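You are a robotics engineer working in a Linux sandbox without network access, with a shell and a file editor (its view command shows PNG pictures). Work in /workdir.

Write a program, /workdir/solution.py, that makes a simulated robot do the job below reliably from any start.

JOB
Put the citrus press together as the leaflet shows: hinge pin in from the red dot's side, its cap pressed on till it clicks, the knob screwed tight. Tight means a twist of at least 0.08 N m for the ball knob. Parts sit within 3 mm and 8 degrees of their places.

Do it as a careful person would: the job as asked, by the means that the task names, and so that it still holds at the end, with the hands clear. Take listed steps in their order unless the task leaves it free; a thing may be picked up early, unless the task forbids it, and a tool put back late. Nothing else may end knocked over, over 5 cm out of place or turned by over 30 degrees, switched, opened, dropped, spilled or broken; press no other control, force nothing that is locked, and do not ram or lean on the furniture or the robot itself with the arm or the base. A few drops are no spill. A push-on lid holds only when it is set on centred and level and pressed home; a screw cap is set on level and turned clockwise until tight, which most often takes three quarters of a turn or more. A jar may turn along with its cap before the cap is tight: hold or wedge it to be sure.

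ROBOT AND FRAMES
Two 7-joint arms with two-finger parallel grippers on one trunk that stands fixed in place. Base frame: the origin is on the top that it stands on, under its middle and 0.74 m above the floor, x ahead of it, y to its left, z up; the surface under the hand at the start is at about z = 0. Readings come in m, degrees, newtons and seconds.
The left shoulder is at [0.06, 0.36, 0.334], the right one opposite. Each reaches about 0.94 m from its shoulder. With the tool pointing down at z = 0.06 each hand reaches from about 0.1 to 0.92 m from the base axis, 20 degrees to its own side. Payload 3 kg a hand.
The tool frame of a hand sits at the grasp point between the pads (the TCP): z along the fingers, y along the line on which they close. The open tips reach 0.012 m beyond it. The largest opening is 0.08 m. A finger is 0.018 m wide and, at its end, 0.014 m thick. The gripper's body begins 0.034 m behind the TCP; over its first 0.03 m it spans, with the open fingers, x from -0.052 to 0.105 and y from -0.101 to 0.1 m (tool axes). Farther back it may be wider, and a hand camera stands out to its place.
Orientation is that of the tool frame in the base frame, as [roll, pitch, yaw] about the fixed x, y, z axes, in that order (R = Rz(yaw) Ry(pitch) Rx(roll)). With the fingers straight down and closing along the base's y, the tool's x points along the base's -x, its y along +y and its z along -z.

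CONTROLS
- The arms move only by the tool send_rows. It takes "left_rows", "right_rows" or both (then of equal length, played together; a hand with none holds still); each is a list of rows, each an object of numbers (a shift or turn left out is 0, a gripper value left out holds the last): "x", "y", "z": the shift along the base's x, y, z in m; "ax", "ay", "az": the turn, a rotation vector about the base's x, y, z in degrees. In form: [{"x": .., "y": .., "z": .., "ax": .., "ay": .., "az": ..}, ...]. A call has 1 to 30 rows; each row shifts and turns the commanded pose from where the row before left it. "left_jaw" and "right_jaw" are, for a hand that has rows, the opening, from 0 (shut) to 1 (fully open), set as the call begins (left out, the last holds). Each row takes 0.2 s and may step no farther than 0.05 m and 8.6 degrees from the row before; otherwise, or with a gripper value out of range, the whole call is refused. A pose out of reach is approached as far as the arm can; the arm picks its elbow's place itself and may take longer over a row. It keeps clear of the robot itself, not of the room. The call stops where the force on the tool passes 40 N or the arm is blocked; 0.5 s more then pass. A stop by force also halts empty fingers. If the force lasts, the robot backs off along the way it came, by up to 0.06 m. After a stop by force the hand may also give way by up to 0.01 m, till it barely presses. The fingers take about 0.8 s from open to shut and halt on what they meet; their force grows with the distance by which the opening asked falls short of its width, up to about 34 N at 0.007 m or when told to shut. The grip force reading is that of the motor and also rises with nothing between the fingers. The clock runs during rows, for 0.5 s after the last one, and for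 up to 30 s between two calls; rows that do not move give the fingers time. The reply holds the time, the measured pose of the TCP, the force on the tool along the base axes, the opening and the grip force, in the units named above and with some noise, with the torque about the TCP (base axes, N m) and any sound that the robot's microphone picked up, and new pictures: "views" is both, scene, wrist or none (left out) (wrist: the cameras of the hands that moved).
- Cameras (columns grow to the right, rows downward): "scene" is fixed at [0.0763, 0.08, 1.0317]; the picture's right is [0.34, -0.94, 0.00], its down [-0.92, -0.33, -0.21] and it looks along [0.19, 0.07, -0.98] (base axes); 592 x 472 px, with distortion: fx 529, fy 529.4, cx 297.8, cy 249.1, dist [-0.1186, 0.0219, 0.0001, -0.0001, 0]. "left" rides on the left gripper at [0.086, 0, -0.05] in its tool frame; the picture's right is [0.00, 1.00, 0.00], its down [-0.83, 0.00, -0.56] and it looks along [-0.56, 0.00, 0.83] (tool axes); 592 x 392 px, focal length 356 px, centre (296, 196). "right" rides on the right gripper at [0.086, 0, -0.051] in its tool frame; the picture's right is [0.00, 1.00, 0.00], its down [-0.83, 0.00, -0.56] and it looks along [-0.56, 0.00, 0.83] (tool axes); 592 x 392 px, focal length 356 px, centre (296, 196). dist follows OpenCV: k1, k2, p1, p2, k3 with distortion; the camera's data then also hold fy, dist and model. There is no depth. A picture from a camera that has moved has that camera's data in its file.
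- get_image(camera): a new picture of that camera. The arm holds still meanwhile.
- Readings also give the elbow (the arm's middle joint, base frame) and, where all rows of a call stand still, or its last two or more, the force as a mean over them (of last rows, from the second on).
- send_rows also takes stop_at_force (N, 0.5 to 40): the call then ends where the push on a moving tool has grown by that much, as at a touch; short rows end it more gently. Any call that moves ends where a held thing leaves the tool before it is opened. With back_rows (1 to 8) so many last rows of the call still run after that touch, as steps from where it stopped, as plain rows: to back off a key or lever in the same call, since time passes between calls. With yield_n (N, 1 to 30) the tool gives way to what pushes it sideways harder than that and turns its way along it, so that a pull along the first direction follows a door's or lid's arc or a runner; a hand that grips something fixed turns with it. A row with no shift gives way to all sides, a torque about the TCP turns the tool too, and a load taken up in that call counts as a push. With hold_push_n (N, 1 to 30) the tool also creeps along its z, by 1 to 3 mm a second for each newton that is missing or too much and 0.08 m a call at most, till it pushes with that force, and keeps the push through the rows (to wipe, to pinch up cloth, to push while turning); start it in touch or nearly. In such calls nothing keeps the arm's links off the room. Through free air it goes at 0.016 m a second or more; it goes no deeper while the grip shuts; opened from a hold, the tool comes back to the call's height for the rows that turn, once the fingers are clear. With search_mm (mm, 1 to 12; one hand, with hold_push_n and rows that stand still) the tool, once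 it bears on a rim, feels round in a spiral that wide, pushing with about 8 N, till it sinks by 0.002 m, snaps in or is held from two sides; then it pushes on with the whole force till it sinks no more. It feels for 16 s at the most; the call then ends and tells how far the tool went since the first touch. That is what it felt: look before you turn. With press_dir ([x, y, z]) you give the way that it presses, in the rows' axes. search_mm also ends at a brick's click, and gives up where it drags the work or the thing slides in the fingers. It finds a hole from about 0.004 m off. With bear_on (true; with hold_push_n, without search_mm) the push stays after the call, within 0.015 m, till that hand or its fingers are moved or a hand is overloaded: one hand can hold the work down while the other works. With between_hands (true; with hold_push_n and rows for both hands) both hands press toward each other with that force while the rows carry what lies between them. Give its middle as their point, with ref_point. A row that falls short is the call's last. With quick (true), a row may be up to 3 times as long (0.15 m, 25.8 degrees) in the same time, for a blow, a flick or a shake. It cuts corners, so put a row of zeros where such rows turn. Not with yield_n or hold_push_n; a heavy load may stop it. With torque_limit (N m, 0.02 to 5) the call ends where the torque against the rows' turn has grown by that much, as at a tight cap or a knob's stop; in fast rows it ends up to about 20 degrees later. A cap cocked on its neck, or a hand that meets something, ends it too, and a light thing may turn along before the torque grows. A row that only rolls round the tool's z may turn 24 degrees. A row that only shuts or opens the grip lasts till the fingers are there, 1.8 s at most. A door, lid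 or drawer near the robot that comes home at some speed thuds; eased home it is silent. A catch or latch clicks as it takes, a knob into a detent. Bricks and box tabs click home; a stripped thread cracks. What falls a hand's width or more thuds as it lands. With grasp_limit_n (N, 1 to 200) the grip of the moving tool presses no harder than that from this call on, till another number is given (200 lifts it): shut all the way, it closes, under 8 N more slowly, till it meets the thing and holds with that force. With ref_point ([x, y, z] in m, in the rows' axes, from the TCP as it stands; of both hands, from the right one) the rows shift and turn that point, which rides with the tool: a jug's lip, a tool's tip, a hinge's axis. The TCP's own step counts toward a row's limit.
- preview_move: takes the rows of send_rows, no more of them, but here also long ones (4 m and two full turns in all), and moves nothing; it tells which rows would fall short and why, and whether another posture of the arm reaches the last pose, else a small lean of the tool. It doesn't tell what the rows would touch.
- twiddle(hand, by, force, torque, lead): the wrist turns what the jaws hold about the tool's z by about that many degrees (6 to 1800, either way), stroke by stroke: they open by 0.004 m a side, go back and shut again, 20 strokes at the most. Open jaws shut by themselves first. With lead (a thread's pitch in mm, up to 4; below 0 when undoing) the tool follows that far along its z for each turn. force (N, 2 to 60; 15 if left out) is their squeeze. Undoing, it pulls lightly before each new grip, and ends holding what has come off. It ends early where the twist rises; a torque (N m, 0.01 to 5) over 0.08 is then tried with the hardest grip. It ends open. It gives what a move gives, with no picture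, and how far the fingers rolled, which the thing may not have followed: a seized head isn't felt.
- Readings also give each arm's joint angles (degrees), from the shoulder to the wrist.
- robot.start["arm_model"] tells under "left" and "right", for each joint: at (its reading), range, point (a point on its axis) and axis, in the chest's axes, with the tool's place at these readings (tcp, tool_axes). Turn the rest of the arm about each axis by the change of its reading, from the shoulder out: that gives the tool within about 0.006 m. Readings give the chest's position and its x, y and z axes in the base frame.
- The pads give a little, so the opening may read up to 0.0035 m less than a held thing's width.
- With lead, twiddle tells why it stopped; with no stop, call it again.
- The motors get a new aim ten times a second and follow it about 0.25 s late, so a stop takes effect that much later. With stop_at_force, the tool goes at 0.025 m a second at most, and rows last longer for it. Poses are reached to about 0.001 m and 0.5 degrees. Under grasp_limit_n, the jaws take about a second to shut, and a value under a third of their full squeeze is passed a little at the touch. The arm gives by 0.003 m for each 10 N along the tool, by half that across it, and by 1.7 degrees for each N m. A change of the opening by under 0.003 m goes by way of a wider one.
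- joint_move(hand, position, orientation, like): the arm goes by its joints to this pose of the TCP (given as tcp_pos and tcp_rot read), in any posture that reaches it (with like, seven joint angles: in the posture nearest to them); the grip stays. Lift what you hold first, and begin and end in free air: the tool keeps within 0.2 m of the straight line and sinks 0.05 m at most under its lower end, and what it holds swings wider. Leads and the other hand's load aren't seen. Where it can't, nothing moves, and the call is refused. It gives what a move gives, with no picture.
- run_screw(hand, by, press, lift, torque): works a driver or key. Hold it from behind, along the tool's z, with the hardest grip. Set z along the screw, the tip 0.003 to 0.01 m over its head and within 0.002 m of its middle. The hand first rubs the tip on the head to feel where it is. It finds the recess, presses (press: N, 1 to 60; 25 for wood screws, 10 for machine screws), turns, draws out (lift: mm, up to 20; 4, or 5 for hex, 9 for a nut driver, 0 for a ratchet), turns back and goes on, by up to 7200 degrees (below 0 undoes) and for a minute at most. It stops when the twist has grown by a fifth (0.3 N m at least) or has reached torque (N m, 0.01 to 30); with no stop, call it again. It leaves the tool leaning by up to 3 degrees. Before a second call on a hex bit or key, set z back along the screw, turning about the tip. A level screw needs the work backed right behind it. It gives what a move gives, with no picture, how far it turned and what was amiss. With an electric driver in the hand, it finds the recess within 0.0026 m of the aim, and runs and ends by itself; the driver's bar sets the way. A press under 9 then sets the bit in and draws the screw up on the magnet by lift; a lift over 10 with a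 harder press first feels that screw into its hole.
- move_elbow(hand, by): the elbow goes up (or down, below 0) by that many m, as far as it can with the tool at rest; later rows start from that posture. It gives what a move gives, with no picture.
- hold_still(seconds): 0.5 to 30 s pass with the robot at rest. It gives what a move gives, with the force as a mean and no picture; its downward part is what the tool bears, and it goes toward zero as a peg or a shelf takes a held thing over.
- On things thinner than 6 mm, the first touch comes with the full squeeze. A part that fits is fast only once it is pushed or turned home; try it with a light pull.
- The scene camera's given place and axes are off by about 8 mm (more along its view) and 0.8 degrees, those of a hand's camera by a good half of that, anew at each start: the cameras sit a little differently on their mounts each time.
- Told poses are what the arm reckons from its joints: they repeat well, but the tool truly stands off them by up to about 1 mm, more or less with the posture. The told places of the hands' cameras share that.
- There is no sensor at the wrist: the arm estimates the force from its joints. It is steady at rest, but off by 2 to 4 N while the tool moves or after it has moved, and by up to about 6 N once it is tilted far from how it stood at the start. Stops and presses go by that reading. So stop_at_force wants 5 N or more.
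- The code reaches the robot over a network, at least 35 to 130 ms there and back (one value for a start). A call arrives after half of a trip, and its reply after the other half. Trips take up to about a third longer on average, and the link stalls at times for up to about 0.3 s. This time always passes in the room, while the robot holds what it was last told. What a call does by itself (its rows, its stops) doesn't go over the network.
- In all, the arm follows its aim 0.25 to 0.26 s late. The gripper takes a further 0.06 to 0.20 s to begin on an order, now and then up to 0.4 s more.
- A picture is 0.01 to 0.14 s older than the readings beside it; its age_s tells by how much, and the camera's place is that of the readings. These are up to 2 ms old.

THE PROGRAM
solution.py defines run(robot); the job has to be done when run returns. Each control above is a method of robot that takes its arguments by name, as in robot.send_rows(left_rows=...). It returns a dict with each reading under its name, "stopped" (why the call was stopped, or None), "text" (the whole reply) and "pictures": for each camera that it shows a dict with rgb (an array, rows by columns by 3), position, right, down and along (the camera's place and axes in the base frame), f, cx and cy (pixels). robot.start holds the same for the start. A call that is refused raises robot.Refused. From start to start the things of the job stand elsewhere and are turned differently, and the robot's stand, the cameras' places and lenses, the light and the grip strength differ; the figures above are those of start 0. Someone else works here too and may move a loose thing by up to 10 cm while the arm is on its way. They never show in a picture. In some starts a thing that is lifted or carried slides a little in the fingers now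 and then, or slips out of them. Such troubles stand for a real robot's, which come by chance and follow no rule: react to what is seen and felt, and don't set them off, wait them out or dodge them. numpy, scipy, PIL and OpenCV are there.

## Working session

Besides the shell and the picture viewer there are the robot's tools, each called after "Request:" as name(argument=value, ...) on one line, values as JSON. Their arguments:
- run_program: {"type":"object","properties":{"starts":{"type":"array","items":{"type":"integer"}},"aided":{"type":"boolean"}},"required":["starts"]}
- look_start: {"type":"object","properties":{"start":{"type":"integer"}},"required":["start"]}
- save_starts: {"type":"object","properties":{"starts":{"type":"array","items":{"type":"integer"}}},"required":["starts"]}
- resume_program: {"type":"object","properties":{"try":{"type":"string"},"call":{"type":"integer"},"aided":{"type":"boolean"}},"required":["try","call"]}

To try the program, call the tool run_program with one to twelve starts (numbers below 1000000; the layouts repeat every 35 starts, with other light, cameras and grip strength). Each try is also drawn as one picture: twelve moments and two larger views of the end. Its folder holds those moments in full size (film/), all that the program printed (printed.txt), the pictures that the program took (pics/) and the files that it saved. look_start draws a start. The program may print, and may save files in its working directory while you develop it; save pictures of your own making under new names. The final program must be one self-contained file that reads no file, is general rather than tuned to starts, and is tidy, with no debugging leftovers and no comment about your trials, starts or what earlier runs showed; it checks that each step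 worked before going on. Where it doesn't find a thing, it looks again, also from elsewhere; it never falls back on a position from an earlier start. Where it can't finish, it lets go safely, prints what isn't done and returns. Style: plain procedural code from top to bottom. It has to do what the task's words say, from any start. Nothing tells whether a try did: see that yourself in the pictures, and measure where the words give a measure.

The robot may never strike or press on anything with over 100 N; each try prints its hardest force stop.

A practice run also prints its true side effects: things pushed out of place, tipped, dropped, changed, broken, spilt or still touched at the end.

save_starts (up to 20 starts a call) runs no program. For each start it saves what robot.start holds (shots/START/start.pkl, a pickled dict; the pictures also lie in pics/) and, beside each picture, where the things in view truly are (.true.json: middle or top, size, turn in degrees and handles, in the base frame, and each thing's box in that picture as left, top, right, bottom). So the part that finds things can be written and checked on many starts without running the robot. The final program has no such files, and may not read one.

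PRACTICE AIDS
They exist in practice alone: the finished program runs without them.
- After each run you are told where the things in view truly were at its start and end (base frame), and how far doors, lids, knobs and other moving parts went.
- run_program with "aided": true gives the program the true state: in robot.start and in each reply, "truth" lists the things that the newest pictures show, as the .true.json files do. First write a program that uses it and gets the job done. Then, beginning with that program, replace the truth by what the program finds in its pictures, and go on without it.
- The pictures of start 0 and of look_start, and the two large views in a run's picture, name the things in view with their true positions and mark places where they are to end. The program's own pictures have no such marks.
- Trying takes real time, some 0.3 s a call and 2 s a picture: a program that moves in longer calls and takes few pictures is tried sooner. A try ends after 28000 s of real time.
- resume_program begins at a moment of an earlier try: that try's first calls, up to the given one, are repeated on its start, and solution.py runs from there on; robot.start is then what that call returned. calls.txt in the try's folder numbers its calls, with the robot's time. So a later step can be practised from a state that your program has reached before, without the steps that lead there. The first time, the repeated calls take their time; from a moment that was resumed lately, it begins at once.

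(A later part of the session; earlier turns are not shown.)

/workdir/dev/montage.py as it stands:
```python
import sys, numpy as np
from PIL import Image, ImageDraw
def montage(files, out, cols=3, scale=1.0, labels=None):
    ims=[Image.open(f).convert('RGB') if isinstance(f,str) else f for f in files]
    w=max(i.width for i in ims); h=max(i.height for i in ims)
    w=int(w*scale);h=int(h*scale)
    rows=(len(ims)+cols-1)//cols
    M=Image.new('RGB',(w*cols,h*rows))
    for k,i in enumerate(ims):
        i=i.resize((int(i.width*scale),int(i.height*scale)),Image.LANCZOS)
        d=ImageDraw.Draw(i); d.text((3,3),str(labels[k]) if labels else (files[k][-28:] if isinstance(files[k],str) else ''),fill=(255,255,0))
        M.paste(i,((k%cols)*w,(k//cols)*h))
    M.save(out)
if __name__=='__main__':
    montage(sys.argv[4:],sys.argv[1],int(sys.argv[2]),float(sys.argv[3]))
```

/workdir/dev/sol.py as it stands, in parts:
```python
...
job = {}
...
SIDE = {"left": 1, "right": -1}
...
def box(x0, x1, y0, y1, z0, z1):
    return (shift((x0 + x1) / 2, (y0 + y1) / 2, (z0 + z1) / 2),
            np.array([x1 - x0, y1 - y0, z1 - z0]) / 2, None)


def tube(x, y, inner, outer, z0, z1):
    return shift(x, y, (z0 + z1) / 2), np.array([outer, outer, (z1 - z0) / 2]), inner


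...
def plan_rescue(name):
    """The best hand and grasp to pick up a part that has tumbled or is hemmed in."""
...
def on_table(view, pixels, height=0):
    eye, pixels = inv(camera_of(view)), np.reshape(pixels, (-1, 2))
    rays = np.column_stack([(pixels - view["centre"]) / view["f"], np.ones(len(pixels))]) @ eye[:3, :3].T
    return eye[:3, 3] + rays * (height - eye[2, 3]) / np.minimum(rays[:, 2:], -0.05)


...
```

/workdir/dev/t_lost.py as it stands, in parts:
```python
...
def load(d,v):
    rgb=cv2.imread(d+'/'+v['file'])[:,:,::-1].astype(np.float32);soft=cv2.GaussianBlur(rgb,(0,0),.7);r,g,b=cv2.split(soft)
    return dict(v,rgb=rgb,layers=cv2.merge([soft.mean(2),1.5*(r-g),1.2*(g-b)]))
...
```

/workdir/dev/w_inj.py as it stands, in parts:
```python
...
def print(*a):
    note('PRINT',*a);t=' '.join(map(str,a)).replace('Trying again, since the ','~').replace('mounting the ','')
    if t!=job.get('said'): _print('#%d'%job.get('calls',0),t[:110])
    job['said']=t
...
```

View /workdir/runs/050_start61/film.png

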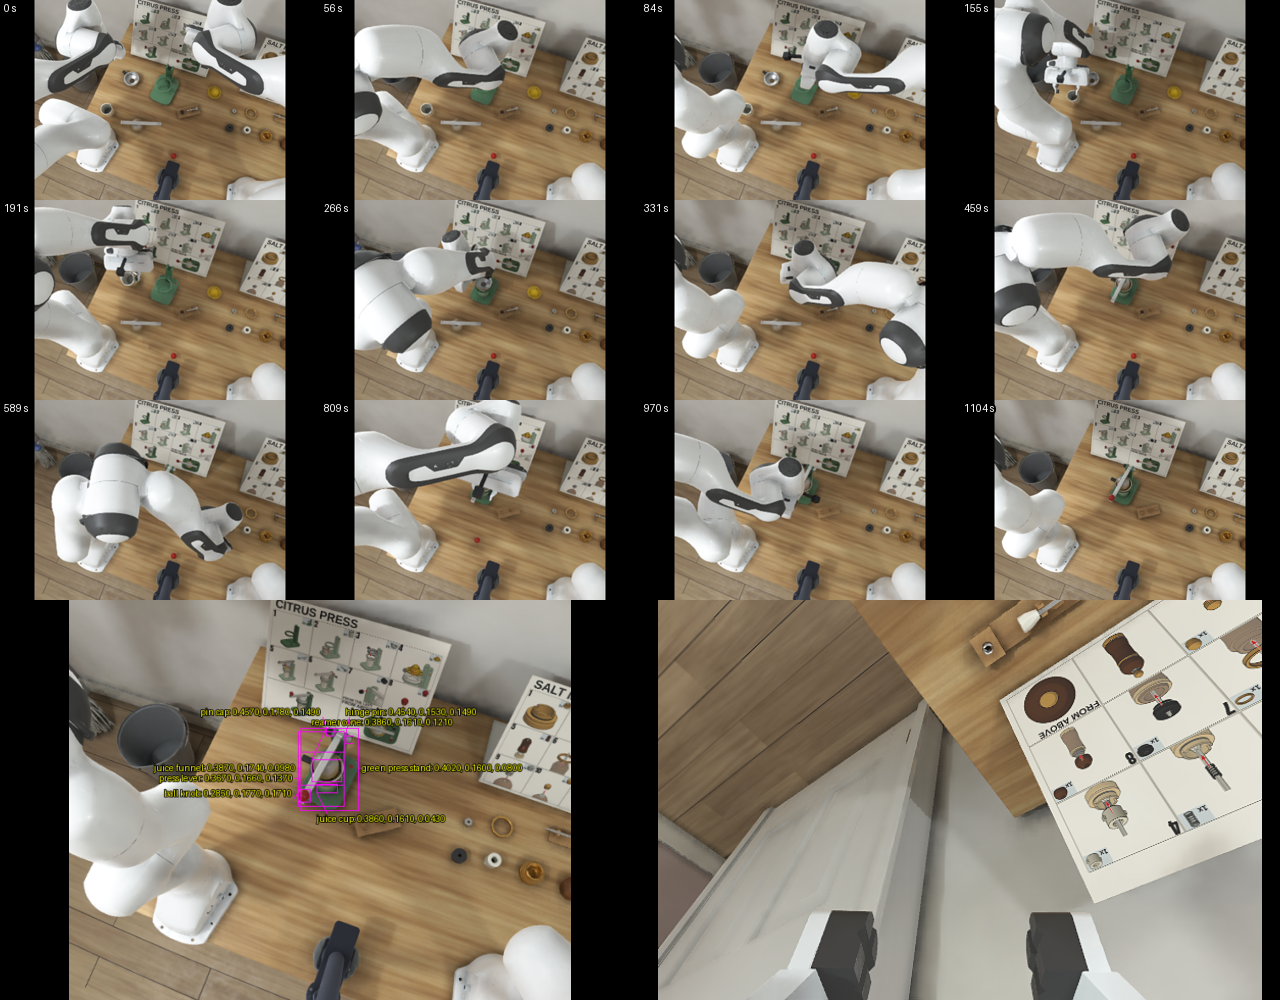

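```bash
cd /workdir/dev; python3 showfit.py 050_start61 1.5 204 205; ls ../runs/050_start61/pics | tail -5; sed -n 60,194p src/g_fit.py; sed -n 66,114p src/b_shapes.py
```

```text
476_right.png
483_left.json
483_left.png
494_left.json
494_left.png
        shares = [np.column_stack([pixels[near], np.ones(len(near))]) @ M[:, :, k].T for k in range(3)]
        i, j = np.nonzero((shares[0] > 0) & (shares[1] > 0) & (shares[2] > 0))
        depth = 1 / sum(shares[k][i, j] / corners[faces[j, k], 2] for k in range(3))
        covered[near[i[depth < points[near[i], 2] - 0.8]]] = True
    return covered


def outline(view, shape, T, others=(), step=3.5):
    """Points, in the camera's frame, on the edges of a shape that show, and the edges' normals in the picture."""
    a, b = facing(shape, T)[shape["sides"].T]
    ends = apply(T, shape["points"])[shape["edges"][(a != b) | (a & shape["crease"])]]
    ends = ends[(ends[:, :, 2] > 20).all(1)]
    run = project(view, ends[:, 1]) - project(view, ends[:, 0])
    length = np.linalg.norm(run, axis=1) + 1e-9
    marks = np.arange(step / 2, length.sum(), step)
    edge = np.searchsorted(np.cumsum(length), marks)
    share = ((np.cumsum(length)[edge] - marks) / length[edge])[:, None]
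    points = ends[edge, 0] * share + ends[edge, 1] * (1 - share)
    pixels = project(view, points)
    keep = np.flatnonzero((pixels > 4).all(1) & (pixels < view["size"] - 5).all(1))
    keep = keep[~hidden(view, points[keep], [(shape, T), *others])]
    return points[keep], (run[edge, ::-1] * [1, -1] / length[edge, None])[keep]


def find_edges(view, pixels, normals, width):
    """How far along its normal the nearest clear edge lies from each pixel, and how clear that edge is."""
    offsets = np.arange(-np.ceil(2.5 * width) - 1.5, np.ceil(2.5 * width) + 1.6, 0.5)
    lines = pixels[:, None] + offsets[:, None] * normals[:, None]
    along = (normals[:, ::-1] * [1, -1])[:, None]
    profile = np.mean([sample(view["layers"], lines + k * along) for k in (-2, -1, 0, 1, 2)], 0)
    slope = np.linalg.norm(profile[:, 3:] - profile[:, :-3], axis=2) / 1.5 / (profile[:, :, :1].mean(1) + 25)
    offsets, inner = offsets[1:-4] + 0.75, slope[:, 1:-1]
    score = (inner >= slope[:, :-2]) * (inner > slope[:, 2:]) * inner / (inner + 0.08)
    best = (score * np.exp(-0.5 * (offsets / width) ** 2)).argmax(1)
    a, b, c = [slope[np.arange(len(best)), best + k] for k in range(3)]
    found = offsets[best] + 0.25 * np.clip((a - c) / np.minimum(a - 2 * b + c, -1e-9), -1, 1)
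    return found, score.any(1) * b ** 2 / (b ** 2 + 0.05 ** 2)


def scene_of(view, state):
    """The shapes of a view in the camera's frame, with the frames of their nudges."""
    return [(MESH[name], *resolve(chain, state)) for name, chain in view["things"]]


def edges_of(view, state, name):
    """For each thing of that name in the view: its outline, and the frames of its nudges."""
    scene = scene_of(view, state)
    for i, (shape, T, frames) in enumerate(scene):
        if view["things"][i][0] == name:
            others = [other[:2] for k, other in enumerate(scene) if k != i
                      and {name, view["things"][k][0]} != {"pad", "finger"} and view["things"][k][0] != "pad"]
            points, normals = outline(view, shape, T, others)
            if len(points) > 4:
                yield points, normals, frames


def fit(views, names, spread, reach=4, state=None):
    """Finds the nudges that lay the named things' outlines on the pictures' edges.

    `spread` tells how large each nudge is likely to be, `reach` how many pixels off the outlines may lie at first.
    Gives the nudges and the share of each outline that was seen, with the count of all "points" seen.
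    """
    keys = list(spread)
    state = {key: np.array((state or {}).get(key, np.zeros(6)), float) for key in keys}
    stiffness = 1 / np.maximum(np.concatenate([spread[key] for key in keys]), 1e-3) ** 2
    for width in [*np.geomspace(reach, 1, 2 + int(2.6 * np.log(reach))), 1]:
        slopes, misses, weights, owners = [np.zeros((0, 6 * len(keys)))], [[]], [[]], []
        for view in views:
            for name in names:
                for points, normals, frames in edges_of(view, state, name):
                    miss, weight = find_edges(view, project(view, points), normals, width)
                    pull = np.column_stack([normals, -(normals * points[:, :2]).sum(1) / points[:, 2]])
                    pull *= view["f"] / points[:, 2:]
                    slope = np.zeros((len(points), len(keys), 6))
                    for key, F in frames.items():
                        if key in spread:
                            twist = np.radians(np.cross(points - F[:3, 3] - F[:3, :3] @ state[key][:3], pull))
                            slope[:, keys.index(key)] = np.hstack([pull @ F[:3, :3], twist @ F[:3, :3]])
                    slopes.append(slope.reshape(len(points), -1))
                    misses.append(miss)
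                    weights.append(weight)
                    owners += [name] * len(points)
        J, miss, weight = np.vstack(slopes), np.concatenate(misses), np.concatenate(weights)
        x, change = np.concatenate([state[key] for key in keys]), np.zeros(J.shape[1])
        for _ in range(4):
            trust = weight / (1 + ((miss - J @ change) / (0.7 * width)) ** 2) ** 2 / (2 * width) ** 2
            change = np.linalg.solve((J.T * trust) @ J + np.diag(stiffness), J.T @ (trust * miss) - stiffness * x)
        state = dict(zip(keys, (x + change).reshape(-1, 6)))
    seen = weight * (abs(miss - J @ change) < 1.2)
    shares = {name: seen[np.array(owners) == name].sum() / max(owners.count(name), 20) for name in names}
    return state, dict(shares, points=seen.sum())


def edges_seen(fitted):
    return fitted[1]["points"]


def edge_maps(view):
    """How clear an edge there is near each pixel, for eight directions of its normal."""
    if "edge_maps" not in view:
        light = cv2.blur(view["layers"][:, :, 0], (7, 7)) + 25
        dx, dy = [cv2.Sobel(view["layers"], cv2.CV_32F, *order) / 8 for order in ((1, 0), (0, 1))]
        maps = []
        for angle in np.arange(8) * np.pi / 8:
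            across, along = [np.linalg.norm(dx * float(np.cos(a)) + dy * float(np.sin(a)), axis=2) / light
                             for a in (angle, angle + np.pi / 2)]
            clear = np.maximum(across - along, 0) ** 2
            clear = cv2.dilate(clear / (clear + 0.05 ** 2), np.ones((2, 2), np.uint8), anchor=(0, 0))
            maps.append(cv2.GaussianBlur(clear, (0, 0), 0.8))
        view["edge_maps"] = np.pad(np.array(maps), ((0, 0), (1, 1), (1, 1)))
    return view["edge_maps"]


def edge_score(maps, pixels, normals):
    direction = np.round(np.arctan2(normals[..., 1], normals[..., 0]) * 8 / np.pi).astype(int) % 8
    x, y = [np.clip(pixels[..., i].astype(int) + 1, 0, maps.shape[2 - i] - 1) for i in (0, 1)]
    return maps[direction, y, x].mean(-1)


def sweep(views, name, key, reach, turns, step, around=np.zeros(6)):
    """The nudge under which a thing's outlines meet most edges, from a grid of shifts and a list of turns."""
    axes = [np.arange(-(r // step), r // step + 1) * step for r in reach]
    shifts = np.stack(np.meshgrid(*axes), -1).reshape(-1, 3)
    best, top = around, 0
    for turn in turns:
        score = np.zeros(len(shifts))
        for view in views:
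            for points, normals, frames in edges_of(view, {key: around + (0, 0, 0, *turn)}, name):
                every = len(points) // 250 + 1
                pixels = project(view, points[::every] + (shifts @ frames[key][:3, :3].T)[:, None])
                score += edge_score(edge_maps(view), pixels, normals[::every]) * min(1, len(points) / 30)
        score *= 1 - 0.1 * np.linalg.norm(shifts, axis=1) / max(reach)
        if score.max() > top:
            best, top = around + (*shifts[score.argmax()], *turn), score.max()
    return {key: best}
    return dict(points=points, faces=faces, normals=normals, edges=edges[keep], sides=sides[keep],
                crease=bend[keep] < 0.8)


RING_Y, HINGE_Y, HINGE_Z, CHEEK_X = -16, 52, 149.2, 16.5
EYE_Y, EYE_Z, DOME_Y, STUD_Y = 88.1, 42.9, 20.4, -82.9
CHEEK = rounded(40, 64, 138, 160.2, [8.5, 4.3, 0, 0])
BALL = [(13.6 * np.cos(t), 15.9 + 13.6 * np.sin(t)) for t in np.radians(np.linspace(-34, 90, 11))]
PAD = rounded(-5.2, 12.2, -8.7, 8.7, [4.3, 0, 0, 4.3])
MESH = {
    "stand": mesh(prism(rounded(-54.9, 54.9, -75.9, 75.9, [27.8] * 4), 3.4, 9.7),
                  prism(rounded(-16.4, 16.4, 40.1, 64, [1.8] * 4), 12, 140.5),
                  prism(CHEEK, 8.55, CHEEK_X, ALONG_X), prism(CHEEK, -CHEEK_X, -8.55, ALONG_X),
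                  lathe([(32.2, 92.2), (40, 92.2), (40, 99.5), (33.2, 99.5), (32.2, 98.5), (32.2, 92.21)],
                        at=(0, RING_Y, 0)),
                  block(-11.8, 11.8, 23, 41, 89.1, 98.7),
                  *[disc(r, (x, HINGE_Y, HINGE_Z), ALONG_X) for r, x in [(4.2, 16.53), (4.2, -8.52), (3.3, -16.53)]],
                  disc(5.4, (36, 52, 12.2)), disc(5.5, (16.8, 52, 128.5), ALONG_X)),
    "cup": mesh(lathe([(0, 0), (25.8, 0), (28, 61.8), (25, 61.8), (22.9, 3.9), (0, 3.9)])),
    "funnel": mesh(lathe([(12.8, 0), (14, 0), (31.8, 9.8), (31.8, 18), (38, 18), (38, 32), (35.2, 32), (35.2, 21),
                          (29, 21), (29, 12.2), (12.81, 0.5), (12.8, 0.01)]),
                   block(37.5, 63.8, -6.9, 6.9, 22, 30.8)),
    "reamer": mesh(lathe([(0, 0), (34.6, 0), (34.6, 2.8), (20, 2.8), (20, 10), (18.8, 17), (15.1, 24), (9.2, 30),
                          (3.7, 34), (0, 36)])),
    "lever": mesh(block(-7.75, 7.75, -94, 83.4, 36.8, 49),
                  lathe([(0, -7.95), (7, -7.95), (7, 7.95), (0, 7.95)], 24, (0, EYE_Y, EYE_Z), ALONG_X),
                  lathe([(0, 0), (29, 0), (29, 14), (27.5, 21), (22.4, 28), (16, 35), (13, 37)], at=(0, DOME_Y, 0)),
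                  lathe([(2.7, 49), (2.7, 62), (0, 62)], 16, (0, STUD_Y, 0))),
    "pin": mesh(lathe([(0, -26.9), (1.8, -26.9), (3, -25.2), (3, 15), (7.85, 15), (7.85, 25.4), (7.65, 26.2),
                       (7.05, 26.8), (6.25, 27), (0, 27)], 32, axes=ALONG_X)),
    "cap": mesh(lathe([(0, -6.9), (6.1, -6.9), (7, -6.66), (7.66, -6), (7.9, -5.1), (7.9, 7), (4.15, 7), (3.1, 6),
                       (3.1, -2), (0, -2)], 32, axes=ALONG_X)),
    "knob": mesh(lathe([(0, 0), (9.3, 0), (9.3, 5.8)] + BALL, 32)),
    "rest": mesh(block(-55, 55, -25, 25, 0, 8)),
    "pad": mesh(prism(PAD, 0, 9.4, ALONG_Y)),
    "finger": mesh(block(-10, 10, -0.5, 15.5, -6.5, 12.5),
                   prism([(-0.5, -6.5), (9, -24), (28, -24), (15.5, -2)], -10.5, 10.5, ALONG_X),
                   block(-11.5, 11.5, 9, 28, -40, -24)),
}
PLACE = {
    "cup": flat(0, RING_Y, 0, 12.1),
    "funnel": flat(0, RING_Y, 180, 81.8),
    "reamer": flat(0, RING_Y, 0, 102.8),
    "lever": shift(0, HINGE_Y - EYE_Y, HINGE_Z - EYE_Z),
    "pin": shift(CHEEK_X - 15, HINGE_Y, HINGE_Z),
    "cap": shift(-CHEEK_X - 7.3, HINGE_Y, HINGE_Z),
    "knob": shift(0, HINGE_Y - EYE_Y + STUD_Y, HINGE_Z + 6),
}
```

View /workdir/dev/m1.png

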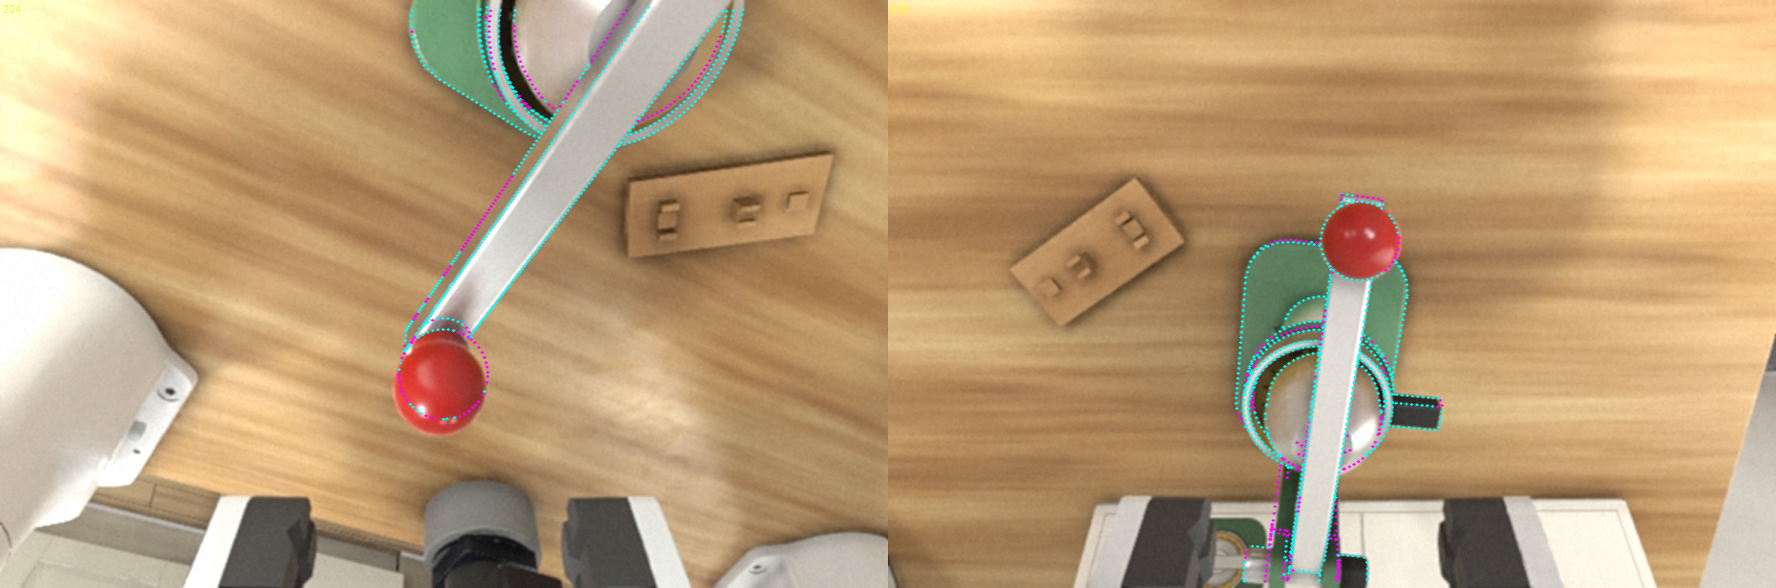

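```bash
cd /workdir/dev; grep -n "study cap\|judge cap\|PRINT" ../runs/050_start64/log.txt | head -30; grep -n "look" ../runs/050_start64/log.txt | grep "study" | tail -4 | cut -c1-200
```

```text
547:PRINT Trying again, since the right hand was stopped: stopped in row 9 (right hand): the held thing left the tool; the commanded pose is now the measured one.
568:PRINT Trying again, since the left arm was stopped: stopped (left hand): the force on the tool passed its limit at 40 N (the readings are from after the stop); the commanded pose is now the measured one.
597:  >> judge cap 0.90 [141.0, 206.0, 7.0, 13.0] lean 88.8 bottom -0.2 cpu 2
598:  >> study cap True from [141.0, 206.0, 7.0, 146.0] cpu 3
627:PRINT Trying again, since the cap does not sit in the fingers as it should.
675:  >> judge cap 0.75 [103.0, 262.0, 8.0, -50.0] lean 88.2 bottom 0.9 cpu 1
676:  >> study cap True from [103.0, 261.0, 7.0, -34.0] cpu 5
683:PRINT Trying again, since the hands find no room to take the cap.
689:PRINT Trying again, since the hands find no room to take the cap.
695:PRINT Trying again, since the hands find no room to take the cap.
701:PRINT Trying again, since the hands find no room to take the cap.
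707:PRINT Trying again, since the hands find no room to take the cap.
713:PRINT Trying again, since the hands find no room to take the cap.
719:PRINT Trying again, since the hands find no room to take the cap.
725:PRINT Trying again, since the hands find no room to take the cap.
731:PRINT Trying again, since the hands find no room to take the cap.
737:PRINT Trying again, since the hands find no room to take the cap.
743:PRINT Trying again, since the hands find no room to take the cap.
749:PRINT Trying again, since the hands find no room to take the cap.
755:PRINT Trying again, since the hands find no room to take the cap.
761:PRINT Trying again, since the hands find no room to take the cap.
767:PRINT Trying again, since the hands find no room to take the cap.
773:PRINT Trying again, since the hands find no room to take the cap.
779:PRINT Trying again, since the hands find no room to take the cap.
785:PRINT Trying again, since the hands find no room to take the cap.
791:PRINT Trying again, since the hands find no room to take the cap.
797:PRINT Trying again, since the hands find no room to take the cap.
803:PRINT Trying again, since the hands find no room to take the cap.
809:PRINT Trying again, since the hands find no room to take the cap.
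815:PRINT Trying again, since the hands find no room to take the cap.
590:#318 654s study/look_from/look l {'left_rows': '2 rows sum [0.0, 0.0, 0.0, 0.0, 0.0, 0.0]', 'views': 'wrist'} -> [174.3, 160.1, 104.7] gap 26.5 F [1.8, -0.6, 1.1] 
651:#360 730s study/look_from/look l {'left_rows': '2 rows sum [0.0, 0.0, 0.0, 0.0, 0.0, 0.0]', 'views': 'wrist'} -> [182.2, 260.6, 120.4] gap 26.5 F [2.3, -2.8, -0.5] 
662:#371 754s study/look_from/look r {'right_rows': '2 rows sum [0.0, 0.0, 0.0, 0.0, 0.0, 0.0]', 'views': 'wrist'} -> [137.2, 214.4, 105.1] gap 0.0 F [-4.0, -0.6, -2.0] 
668:#377 765s study/look_from/look r {'right_rows': '2 rows sum [0.0, 0.0, 0.0, 0.0, 0.0, 0.0]', 'views': 'wrist'} -> [133.7, 240.6, 105.0] gap 0.0 F [-2.8, 0.7, -2.2] 
```

```bash
cd /workdir/dev; R=../runs/050_start64; python3 montage.py m1.png 3 1 $R/v_360.png $R/v_371.png $R/v_377.png; sed -n 535,570p $R/log.txt | cut -c1-260; sed -n 598,628p $R/log.txt | cut -c1-260
```

```text
   FIT153 locate {'cap': [-0.23, -0.23, -0.0, 0.0, 0.0, -0.12], 'slack': [-0.04, 0.0, 0.13, 0.0, -0.0, 0.0]} {'cap': 0.9, 'points': 67.18}
#275 583s transfer/fetch/move r {'right_rows': '2 rows sum [0.1, 0.4, -30.1, 0.1, 0.0, -0.2]'} -> [139.3, 123.3, 40.0] gap 30.2 F [-1.6, 0.0, -0.7] 
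#276 585s transfer/fetch/feel r {'right_rows': '10 rows sum [0.1, 0.0, -25.0, -0.1, -0.1, 0.1]', 'stop_at_force': 10} -> [139.7, 123.6, 15.2] gap 30.2 F [-1.6, -0.1, 2.5] 
#277 587s transfer/fetch/jaws r {'right_rows': '2 rows sum [0.0, 0.0, 0.0, 0.0, 0.0, 0.0]', 'grasp_limit_n': 200, 'right_jaw': 0.0} -> [139.6, 123.7, 15.2] gap 15.3 F [-2.2, 0.0, 2.5] 
#278 588s transfer/fetch/move r {'right_rows': '2 rows sum [0.0, 0.0, 9.9, -0.1, 0.0, 0.0]'} -> [139.7, 123.1, 25.2] gap 15.3 F [-1.7, -1.6, 0.1] 
#279 589s transfer/fetch/move r {'right_rows': '2 rows sum [0.0, 0.1, 44.9, 0.1, 0.0, 0.1]'} -> [139.5, 122.9, 69.5] gap 15.3 F [-2.0, -1.0, -0.6] 
#280 590s fetch/look_at_load/look r {'right_rows': '2 rows sum [0.0, 0.0, 0.0, 0.0, 0.0, 0.0]', 'views': 'wrist'} -> [139.4, 123.0, 69.2] gap 15.3 F [-2.4, -1.4, -0.4] 
   FIT154 check_grip {'cap': [-0.25, -0.01, -0.24, 0.01, 0.07, -0.01]} {'cap': 0.81, 'points': 85.43}
   FIT155 check_grip {'cap': [-0.61, -0.02, -0.01, 0.02, 0.34, -0.03]} {'cap': 0.82, 'points': 87.54}
   FIT156 check_grip {'cap': [-0.61, -0.02, -0.01, 0.02, 0.33, -0.03]} {'cap': 0.82, 'points': 87.53}
#281 592s set_out/swing/glide r {'right_rows': '3 rows sum [-0.3, 8.3, -1.3, 3.7, -7.7, 10.3]'} -> [139.7, 131.8, 67.9] gap 15.3 F [-1.9, -1.3, -1.6] J [45.0, 26.0, 32.0, 132.0, -21.0, 33.0, 54.0] 
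#282 595s set_out/swing/glide r {'right_rows': '9 rows sum [-1.7, 42.0, 39.1, 9.4, 0.3, 44.4]'} -> [137.8, 173.6, 107.7] gap 0.0 F [-1.0, -1.0, 0.6] J [37.0, 27.0, 42.0, 129.0, -28.0, 33.0, 15.0] stopped in row 9 (right hand): the held thing left the tool; the
PRINT Trying again, since the right hand was stopped: stopped in row 9 (right hand): the held thing left the tool; the commanded pose is now the measured one.
#283 596s persist/regain_free_air/jaws r {'right_rows': '2 rows sum [0.0, 0.0, 0.0, 0.0, 0.0, 0.0]', 'grasp_limit_n': 200, 'right_jaw': 0.0} -> [137.7, 173.6, 107.7] gap 0.0 F [-1.0, -1.1, 0.7] 
== advance cap checkpoint 283
#284 598s visit/set_out/swing/hop r {'like': [39.0, 23.0, 41.0, 132.0, -37.0, 30.0, 9.0]} -> [132.3, 169.7, 117.3] gap 0.0 F [-0.3, 1.1, -0.5] J [39.0, 23.0, 41.0, 132.0, -37.0, 30.0, 9.0] 
#285 599s visit/set_out/swing/hop r {'like': [39.0, 20.0, 28.0, 111.0, -12.0, 62.0, 38.0]} -> [305.8, 162.3, 218.5] gap 0.0 F [-0.4, 0.6, -0.2] J [38.0, 20.0, 29.0, 111.0, -12.0, 62.0, 38.0] 
#286 601s visit/set_out/swing/hop r {'like': [39.0, 16.0, 16.0, 90.0, 13.0, 95.0, 66.0]} -> [359.5, 127.7, 384.0] gap 0.0 F [-3.1, 0.2, -0.6] J [39.0, 16.0, 16.0, 90.0, 13.0, 94.0, 66.0] 
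#287 602s visit/set_out/swing/hop r {'like': [47.0, 24.0, -4.0, 75.0, 25.0, 106.0, 45.0]} -> [420.9, 116.5, 410.3] gap 0.0 F [-3.0, -0.4, -1.4] J [46.0, 23.0, -2.0, 75.0, 24.0, 106.0, 45.0] 
#288 603s look_down/look_down/look r {'right_rows': '2 rows sum [0.0, 0.0, 0.0, 0.0, 0.0, 0.0]', 'views': 'wrist'} -> [421.3, 116.5, 410.3] gap 0.0 F [-3.2, 0.2, -1.0] 
  >> recognise stand 0.85 [340.0, 116.0, -0.0, 90.0] cpu 0
#289 605s set_out/park/swing/hop r {'like': [57.0, -2.0, 5.0, 100.0, 5.0, 94.0, 49.0]} -> [283.7, 93.0, 456.7] gap 0.0 F [-1.3, 0.2, 0.3] J [57.0, -2.0, 5.0, 100.0, 5.0, 94.0, 49.0] 
#290 608s set_out/park/swing/hop r {'like': [19.0, -11.0, 2.0, 114.0, 5.0, 81.0, 28.0]} -> [509.5, -167.9, 439.1] gap 0.0 F [-1.2, 0.0, -0.9] J [18.0, -11.0, 2.0, 114.0, 6.0, 81.0, 28.0] 
#291 610s set_out/park/swing/hop r {'like': [-20.0, -20.0, -0.0, 128.0, 5.0, 67.0, 6.0]} -> [503.2, -502.2, 417.8] gap 0.0 F [-0.7, -0.1, 1.0] J [-20.0, -20.0, -0.0, 128.0, 6.0, 67.0, 6.0] 
#292 612s set_out/park/swing/hop r {'like': [-35.0, -22.0, 0.0, 122.0, 0.0, 80.0, 0.0]} -> [418.9, -611.5, 465.0] gap 0.0 F [-2.3, 0.3, -0.3] J [-34.0, -22.0, -1.0, 122.0, -0.0, 80.0, 0.0] 
#293 614s visit/set_out/swing/hop l {'like': [-39.0, -16.0, -2.0, 120.0, 6.0, 87.0, 11.0]} -> [401.8, 629.0, 437.0] gap 26.5 F [-0.1, 1.3, 0.0] J [-39.0, -16.0, -2.0, 119.0, 6.0, 87.0, 11.0] 
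#294 615s visit/set_out/swing/hop l {'like': [-4.0, -28.0, -1.0, 131.0, 12.0, 96.0, 22.0]} -> [394.5, 337.8, 425.6] gap 26.5 F [0.2, 1.4, 0.4] J [-4.0, -28.0, -0.0, 131.0, 12.0, 96.0, 22.0] 
#295 617s visit/set_out/swing/hop l {'like': [32.0, -40.0, 0.0, 143.0, 18.0, 106.0, 33.0]} -> [218.8, 173.3, 410.3] gap 26.5 F [0.6, -0.5, 0.8] J [31.0, -40.0, 1.0, 143.0, 19.0, 106.0, 33.0] 
#296 618s look_down/look_down/look l {'left_rows': '2 rows sum [0.0, 0.0, 0.0, 0.0, 0.0, 0.0]', 'views': 'wrist'} -> [219.1, 173.5, 410.2] gap 26.5 F [0.9, -0.3, 0.8] 
  >> search cap 0.80 [141.0, 206.0, 7.0, 136.0] cpu 0
#297 620s visit/set_out/swing/hop l {'like': [36.0, -29.0, 4.0, 130.0, 13.0, 119.0, 33.0]} -> [218.4, 162.4, 447.9] gap 26.5 F [1.0, -1.1, 1.2] J [35.0, -29.0, 5.0, 130.0, 13.0, 119.0, 33.0] 
#298 621s visit/set_out/swing/hop l {'like': [37.0, -11.0, -10.0, 144.0, 22.0, 99.0, 20.0]} -> [254.6, 167.3, 275.3] gap 26.5 F [0.8, -2.1, -0.3] J [35.0, -11.0, -8.0, 144.0, 22.0, 99.0, 19.0] 
#299 622s visit/set_out/swing/hop l {'like': [39.0, 7.0, -25.0, 158.0, 32.0, 79.0, 6.0]} -> [231.6, 211.1, 154.7] gap 26.5 F [0.8, -3.2, -0.2] J [29.0, 3.0, -13.0, 154.0, 29.0, 84.0, 9.0] stopped (left hand): the force on the tool passed its limit at 40 N (the
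PRINT Trying again, since the left arm was stopped: stopped (left hand): the force on the tool passed its limit at 40 N (the readings are from after the stop); the commanded pose is now the measured one.
== advance cap checkpoint 299
#300 624s visit/set_out/swing/hop l {'like': [3.0, -0.0, 18.0, 131.0, 23.0, 95.0, 16.0]} -> [356.5, 158.4, 265.8] gap 26.5 F [1.5, -1.4, -0.8] J [31.0, -0.0, -10.0, 131.0, 23.0, 95.0, 17.0] 
  >> study cap True from [141.0, 206.0, 7.0, 146.0] cpu 3
== advance cap checkpoint 318
#319 658s visit/set_out/swing/hop l {'like': [68.0, -35.0, -4.0, 163.0, 25.0, 71.0, -153.0]} -> [105.1, 91.8, 255.3] gap 26.5 F [0.0, -1.3, 0.0] J [68.0, -35.0, -4.0, 164.0, 25.0, 71.0, -153.0] 
#320 660s visit/set_out/swing/hop l {'like': [36.0, -22.0, 22.0, 143.0, 23.0, 77.0, -94.0]} -> [201.5, 22.9, 303.2] gap 26.5 F [0.2, -0.2, 1.5] J [37.0, -22.0, 21.0, 142.0, 23.0, 77.0, -94.0] 
#321 662s visit/set_out/swing/hop l {'like': [4.0, -9.0, 48.0, 122.0, 22.0, 83.0, -35.0]} -> [286.1, -39.8, 345.8] gap 26.5 F [0.7, -0.9, -0.5] J [6.0, -8.0, 46.0, 122.0, 22.0, 83.0, -35.0] 
#322 664s visit/set_out/swing/hop l {'like': [-24.0, -4.0, 49.0, 109.0, 17.0, 105.0, 24.0]} -> [421.8, 117.4, 410.9] gap 26.5 F [0.7, -0.7, 0.3] J [-19.0, -4.0, 44.0, 109.0, 16.0, 105.0, 24.0] 
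#323 665s look_down/look_down/look l {'left_rows': '2 rows sum [0.0, 0.0, 0.0, 0.0, 0.0, 0.0]', 'views': 'wrist'} -> [421.5, 116.9, 410.7] gap 26.5 F [0.6, -1.1, 0.7] 
  >> recognise stand 0.85 [340.0, 116.0, -0.0, 90.0] cpu 0
  >> recognise knob 0.91 [222.0, -59.0, -0.0, 0.0] cpu 0
  >> plan_rescue width 15.6 tool [-0.32, 0.38, -0.87] cpu 2
  >> plan_next cap right mounts=False cost=9.1 tilt=36 cpu 2
#324 670s set_out/park/swing/hop l {'like': [-48.0, -4.0, 22.0, 108.0, 8.0, 91.0, 12.0]} -> [507.1, 546.4, 418.1] gap 26.5 F [0.3, 0.2, -0.1] J [-40.0, -4.0, 14.0, 108.0, 8.0, 91.0, 13.0] 
#325 672s set_out/park/swing/hop l {'like': [-78.0, -5.0, 0.0, 108.0, 0.0, 77.0, 0.0]} -> [170.3, 883.7, 441.9] gap 26.5 F [-0.8, 1.5, -0.5] J [-75.0, -5.0, -3.0, 108.0, 0.0, 77.0, 0.0] 
#326 675s fetch/set_out/swing/hop r {'like': [16.0, -18.0, 1.0, 128.0, 20.0, 61.0, -39.0]} -> [517.5, -171.2, 424.1] gap 0.0 F [-0.1, -1.0, -0.7] J [16.0, -18.0, 1.0, 128.0, 20.0, 62.0, -39.0] 
#327 677s fetch/set_out/swing/hop r {'like': [59.0, -5.0, -12.0, 134.0, 54.0, 49.0, -82.0]} -> [363.6, 81.2, 310.9] gap 0.0 F [-2.2, 0.1, -1.2] J [53.0, -5.0, -6.0, 134.0, 54.0, 48.0, -82.0] 
#328 679s fetch/set_out/swing/hop r {'like': [101.0, 8.0, -24.0, 140.0, 88.0, 36.0, -126.0]} -> [134.6, 156.5, 175.9] gap 0.0 F [-2.1, -1.7, -2.6] J [98.0, 8.0, -20.0, 140.0, 88.0, 35.0, -126.0] 
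#329 680s fetch/set_out/swing/hop r {'like': [71.0, 25.0, 9.0, 128.0, 68.0, 20.0, -117.0]} -> [150.2, 195.7, 88.2] gap 0.0 F [-2.8, -0.1, -1.3] J [74.0, 24.0, 7.0, 128.0, 70.0, 22.0, -118.0] 
#330 682s transfer/fetch/jaws r {'right_rows': '2 rows sum [0.0, 0.0, 0.0, 0.0, 0.0, 0.0]', 'grasp_limit_n': 200, 'right_jaw': 0.395} -> [150.2, 195.7, 88.2] gap 31.9 F [-2.5, 0.1, -1.7] 
#331 683s transfer/fetch/look r {'right_rows': '2 rows sum [0.0, 0.0, 0.0, 0.0, 0.0, 0.0]', 'views': 'wrist'} -> [150.2, 195.7, 88.3] gap 31.9 F [-2.4, -0.1, -2.1] 
   FIT163 locate {'cap': [-0.73, 1.08, -0.0, -0.0, 0.0, -1.18], 'slack': [0.06, 0.0, 0.11, -0.0, 0.0, 0.0]} {'cap': 0.97, 'points': 42.54}
#332 684s transfer/fetch/move r {'right_rows': '1 rows sum [-7.6, 8.4, -17.5, 0.0, 0.0, -1.2]'} -> [142.0, 204.1, 70.7] gap 31.9 F [-1.0, -0.1, -1.5] 
#333 685s transfer/fetch/look r {'right_rows': '2 rows sum [0.0, 0.0, 0.0, 0.0, 0.0, 0.0]', 'views': 'wrist'} -> [142.1, 204.1, 70.9] gap 31.9 F [-0.7, -0.3, -1.4] 
   FIT164 locate {'cap': [-0.12, 0.34, 0.0, -0.0, 0.0, 0.45], 'slack': [-0.02, -0.0, -0.03, -0.0, -0.0, 0.0]} {'cap': 0.97, 'points': 48.25}
#334 686s transfer/fetch/move r {'right_rows': '2 rows sum [0.0, 0.4, -30.0, 0.0, 0.0, 0.5]'} -> [142.4, 204.8, 40.6] gap 31.9 F [-2.0, 0.4, -1.5] 
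#335 688s transfer/fetch/feel r {'right_rows': '10 rows sum [-0.1, -0.1, -24.9, 0.1, -0.1, 0.0]', 'stop_at_force': 10} -> [142.4, 204.6, 15.8] gap 31.9 F [-2.0, -0.2, -1.0] 
#336 690s transfer/fetch/jaws r {'right_rows': '2 rows sum [0.0, 0.0, 0.0, 0.0, 0.0, 0.0]', 'grasp_limit_n': 200, 'right_jaw': 0.0} -> [142.5, 204.6, 15.8] gap 15.3 F [-2.2, 0.2, -1.4] 
#337 691s transfer/fetch/move r {'right_rows': '2 rows sum [0.0, -0.1, 9.9, 0.0, 0.0, 0.0]'} -> [142.2, 204.2, 25.9] gap 15.3 F [-2.5, -0.4, -1.4] 
#338 692s transfer/fetch/move r {'right_rows': '2 rows sum [0.0, 0.1, 45.0, 0.1, -0.1, 0.0]'} -> [141.8, 204.3, 70.6] gap 15.3 F [-1.9, 0.2, -0.5] 
#339 693s fetch/look_at_load/look r {'right_rows': '2 rows sum [0.0, 0.0, 0.0, 0.0, 0.0, 0.0]', 'views': 'wrist'} -> [142.2, 204.0, 70.4] gap 0.0 F [-2.1, 0.5, -0.5] stopped in row 2 (right hand): the held thing left the tool; the commanded pose is now the mea
PRINT Trying again, since the cap does not sit in the fingers as it should.
#340 694s persist/regain_free_air/jaws r {'right_rows': '2 rows sum [0.0, 0.0, 0.0, 0.0, 0.0, 0.0]', 'grasp_limit_n': 200, 'right_jaw': 0.0} -> [142.2, 204.0, 70.5] gap 0.0 F [-2.1, 0.1, -0.2] 
```

View /workdir/dev/m1.png

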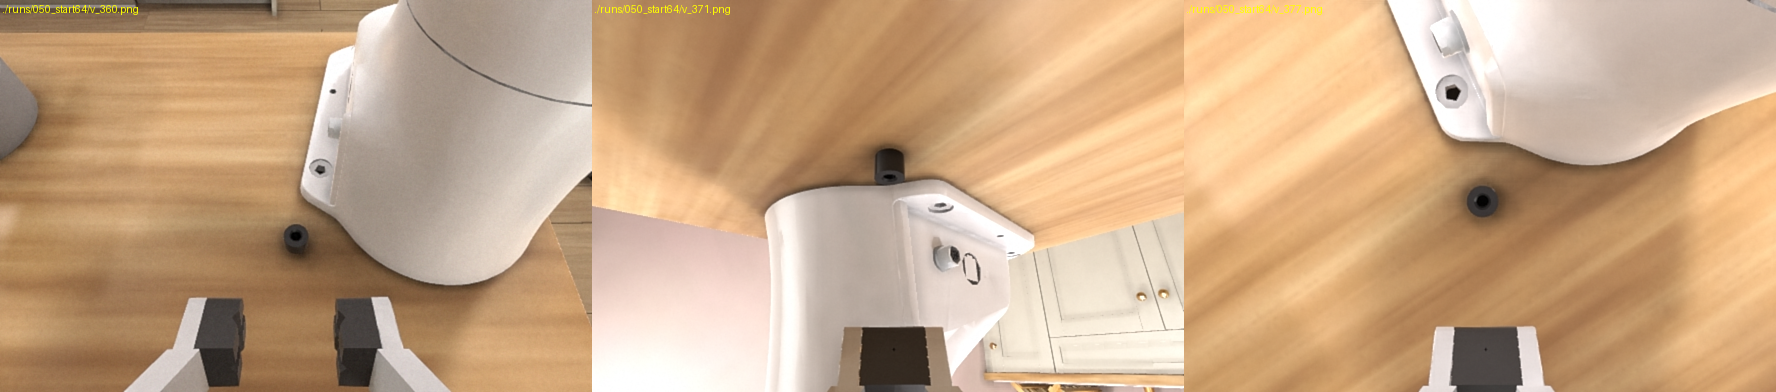

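```bash
cd /workdir/dev; cat > t_foot.py <<'E'
import pickle,glob,sol
from sol import *
d='/workdir/runs/050_start64'
F=pickle.load(open(d+'/fits.pkl','rb'));V={v['file']:v for f in F for v in f[0]}
cps=sorted(glob.glob(d+'/cp_*.pkl'),key=lambda s:int(s.split('_')[-1][:-4]));print([c.split('_')[-1] for c in cps])
cp=[c for c in cps if int(c.split('_')[-1][:-4])>=377][0]
job.update(pickle.load(open(cp,'rb')))
for f,px in (('v_360.png',[(300,195),(310,209),(338,217),(360,250),(400,277),(450,286),(500,275),(532,250),(325,62),(333,47)]),('v_377.png',[(1386-1184,0),(1440-1184,125),(1458-1184,141),(1505-1184,143),(1550-1184,160),(1600-1184,165),(1660-1184,148),(1690-1184,120)])):
    for h in (0,12):
        p=on_table(V[f],px,h)[:,:2]-(60,360);print(f,h,np.round(p).astype(int).tolist(),np.round(np.hypot(*p.T)))
import offline
def trial(tag):
    r=plan_rescue('cap');print(tag,r and (r['hand'],round(r['cost'],1),np.round(r['take']['path'][2][:3,2],2)))
trial('old')
def arm_foot(hand):
    y = 360 * SIDE[hand]
    return [tube(60, y, 0, 68, 0, 330), box(-100, 60, y - 90, y + 90, 0, 120), tube(60, y, 0, 84, 0, 25), box(60,140,y-68,y+68,0,16)]
sol.arm_foot=arm_foot
trial('new')
E
python3 t_foot.py
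```

```text
['38.pkl', '72.pkl', '109.pkl', '147.pkl', '184.pkl', '231.pkl', '261.pkl', '283.pkl', '299.pkl', '318.pkl', '340.pkl', '377.pkl', '380.pkl', '382.pkl', '384.pkl', '386.pkl', '388.pkl', '390.pkl', '392.pkl', '394.pkl', '396.pkl', '398.pkl', '400.pkl', '402.pkl', '404.pkl', '406.pkl', '408.pkl', '410.pkl', '412.pkl', '414.pkl', '416.pkl', '418.pkl', '420.pkl', '422.pkl', '424.pkl', '426.pkl', '428.pkl', '430.pkl', '432.pkl', '434.pkl', '436.pkl']
v_360.png 0 [[7, -95], [18, -88], [24, -68], [49, -55], [67, -31], [72, -1], [65, 33], [49, 59], [-133, -71], [-153, -63]] [ 95.  89.  72.  73.  74.  73.  73.  76. 150. 165.]
v_360.png 12 [[14, -95], [24, -88], [30, -70], [53, -57], [70, -35], [76, -6], [69, 26], [53, 50], [-118, -72], [-138, -65]] [ 96.  91.  76.  78.  78.  76.  74.  73. 139. 152.]
v_377.png 0 [[-71, -82], [-2, -95], [10, -92], [25, -71], [46, -56], [63, -35], [73, -4], [70, 17]] [108.  95.  92.  75.  73.  72.  73.  72.]
v_377.png 12 [[-64, -82], [-1, -95], [11, -92], [25, -73], [45, -58], [61, -39], [70, -9], [67, 11]] [105.  95.  92.  77.  73.  72.  71.  68.]
old None
new ('right', np.float64(14.6), array([-0.09,  0.49, -0.87]))
```

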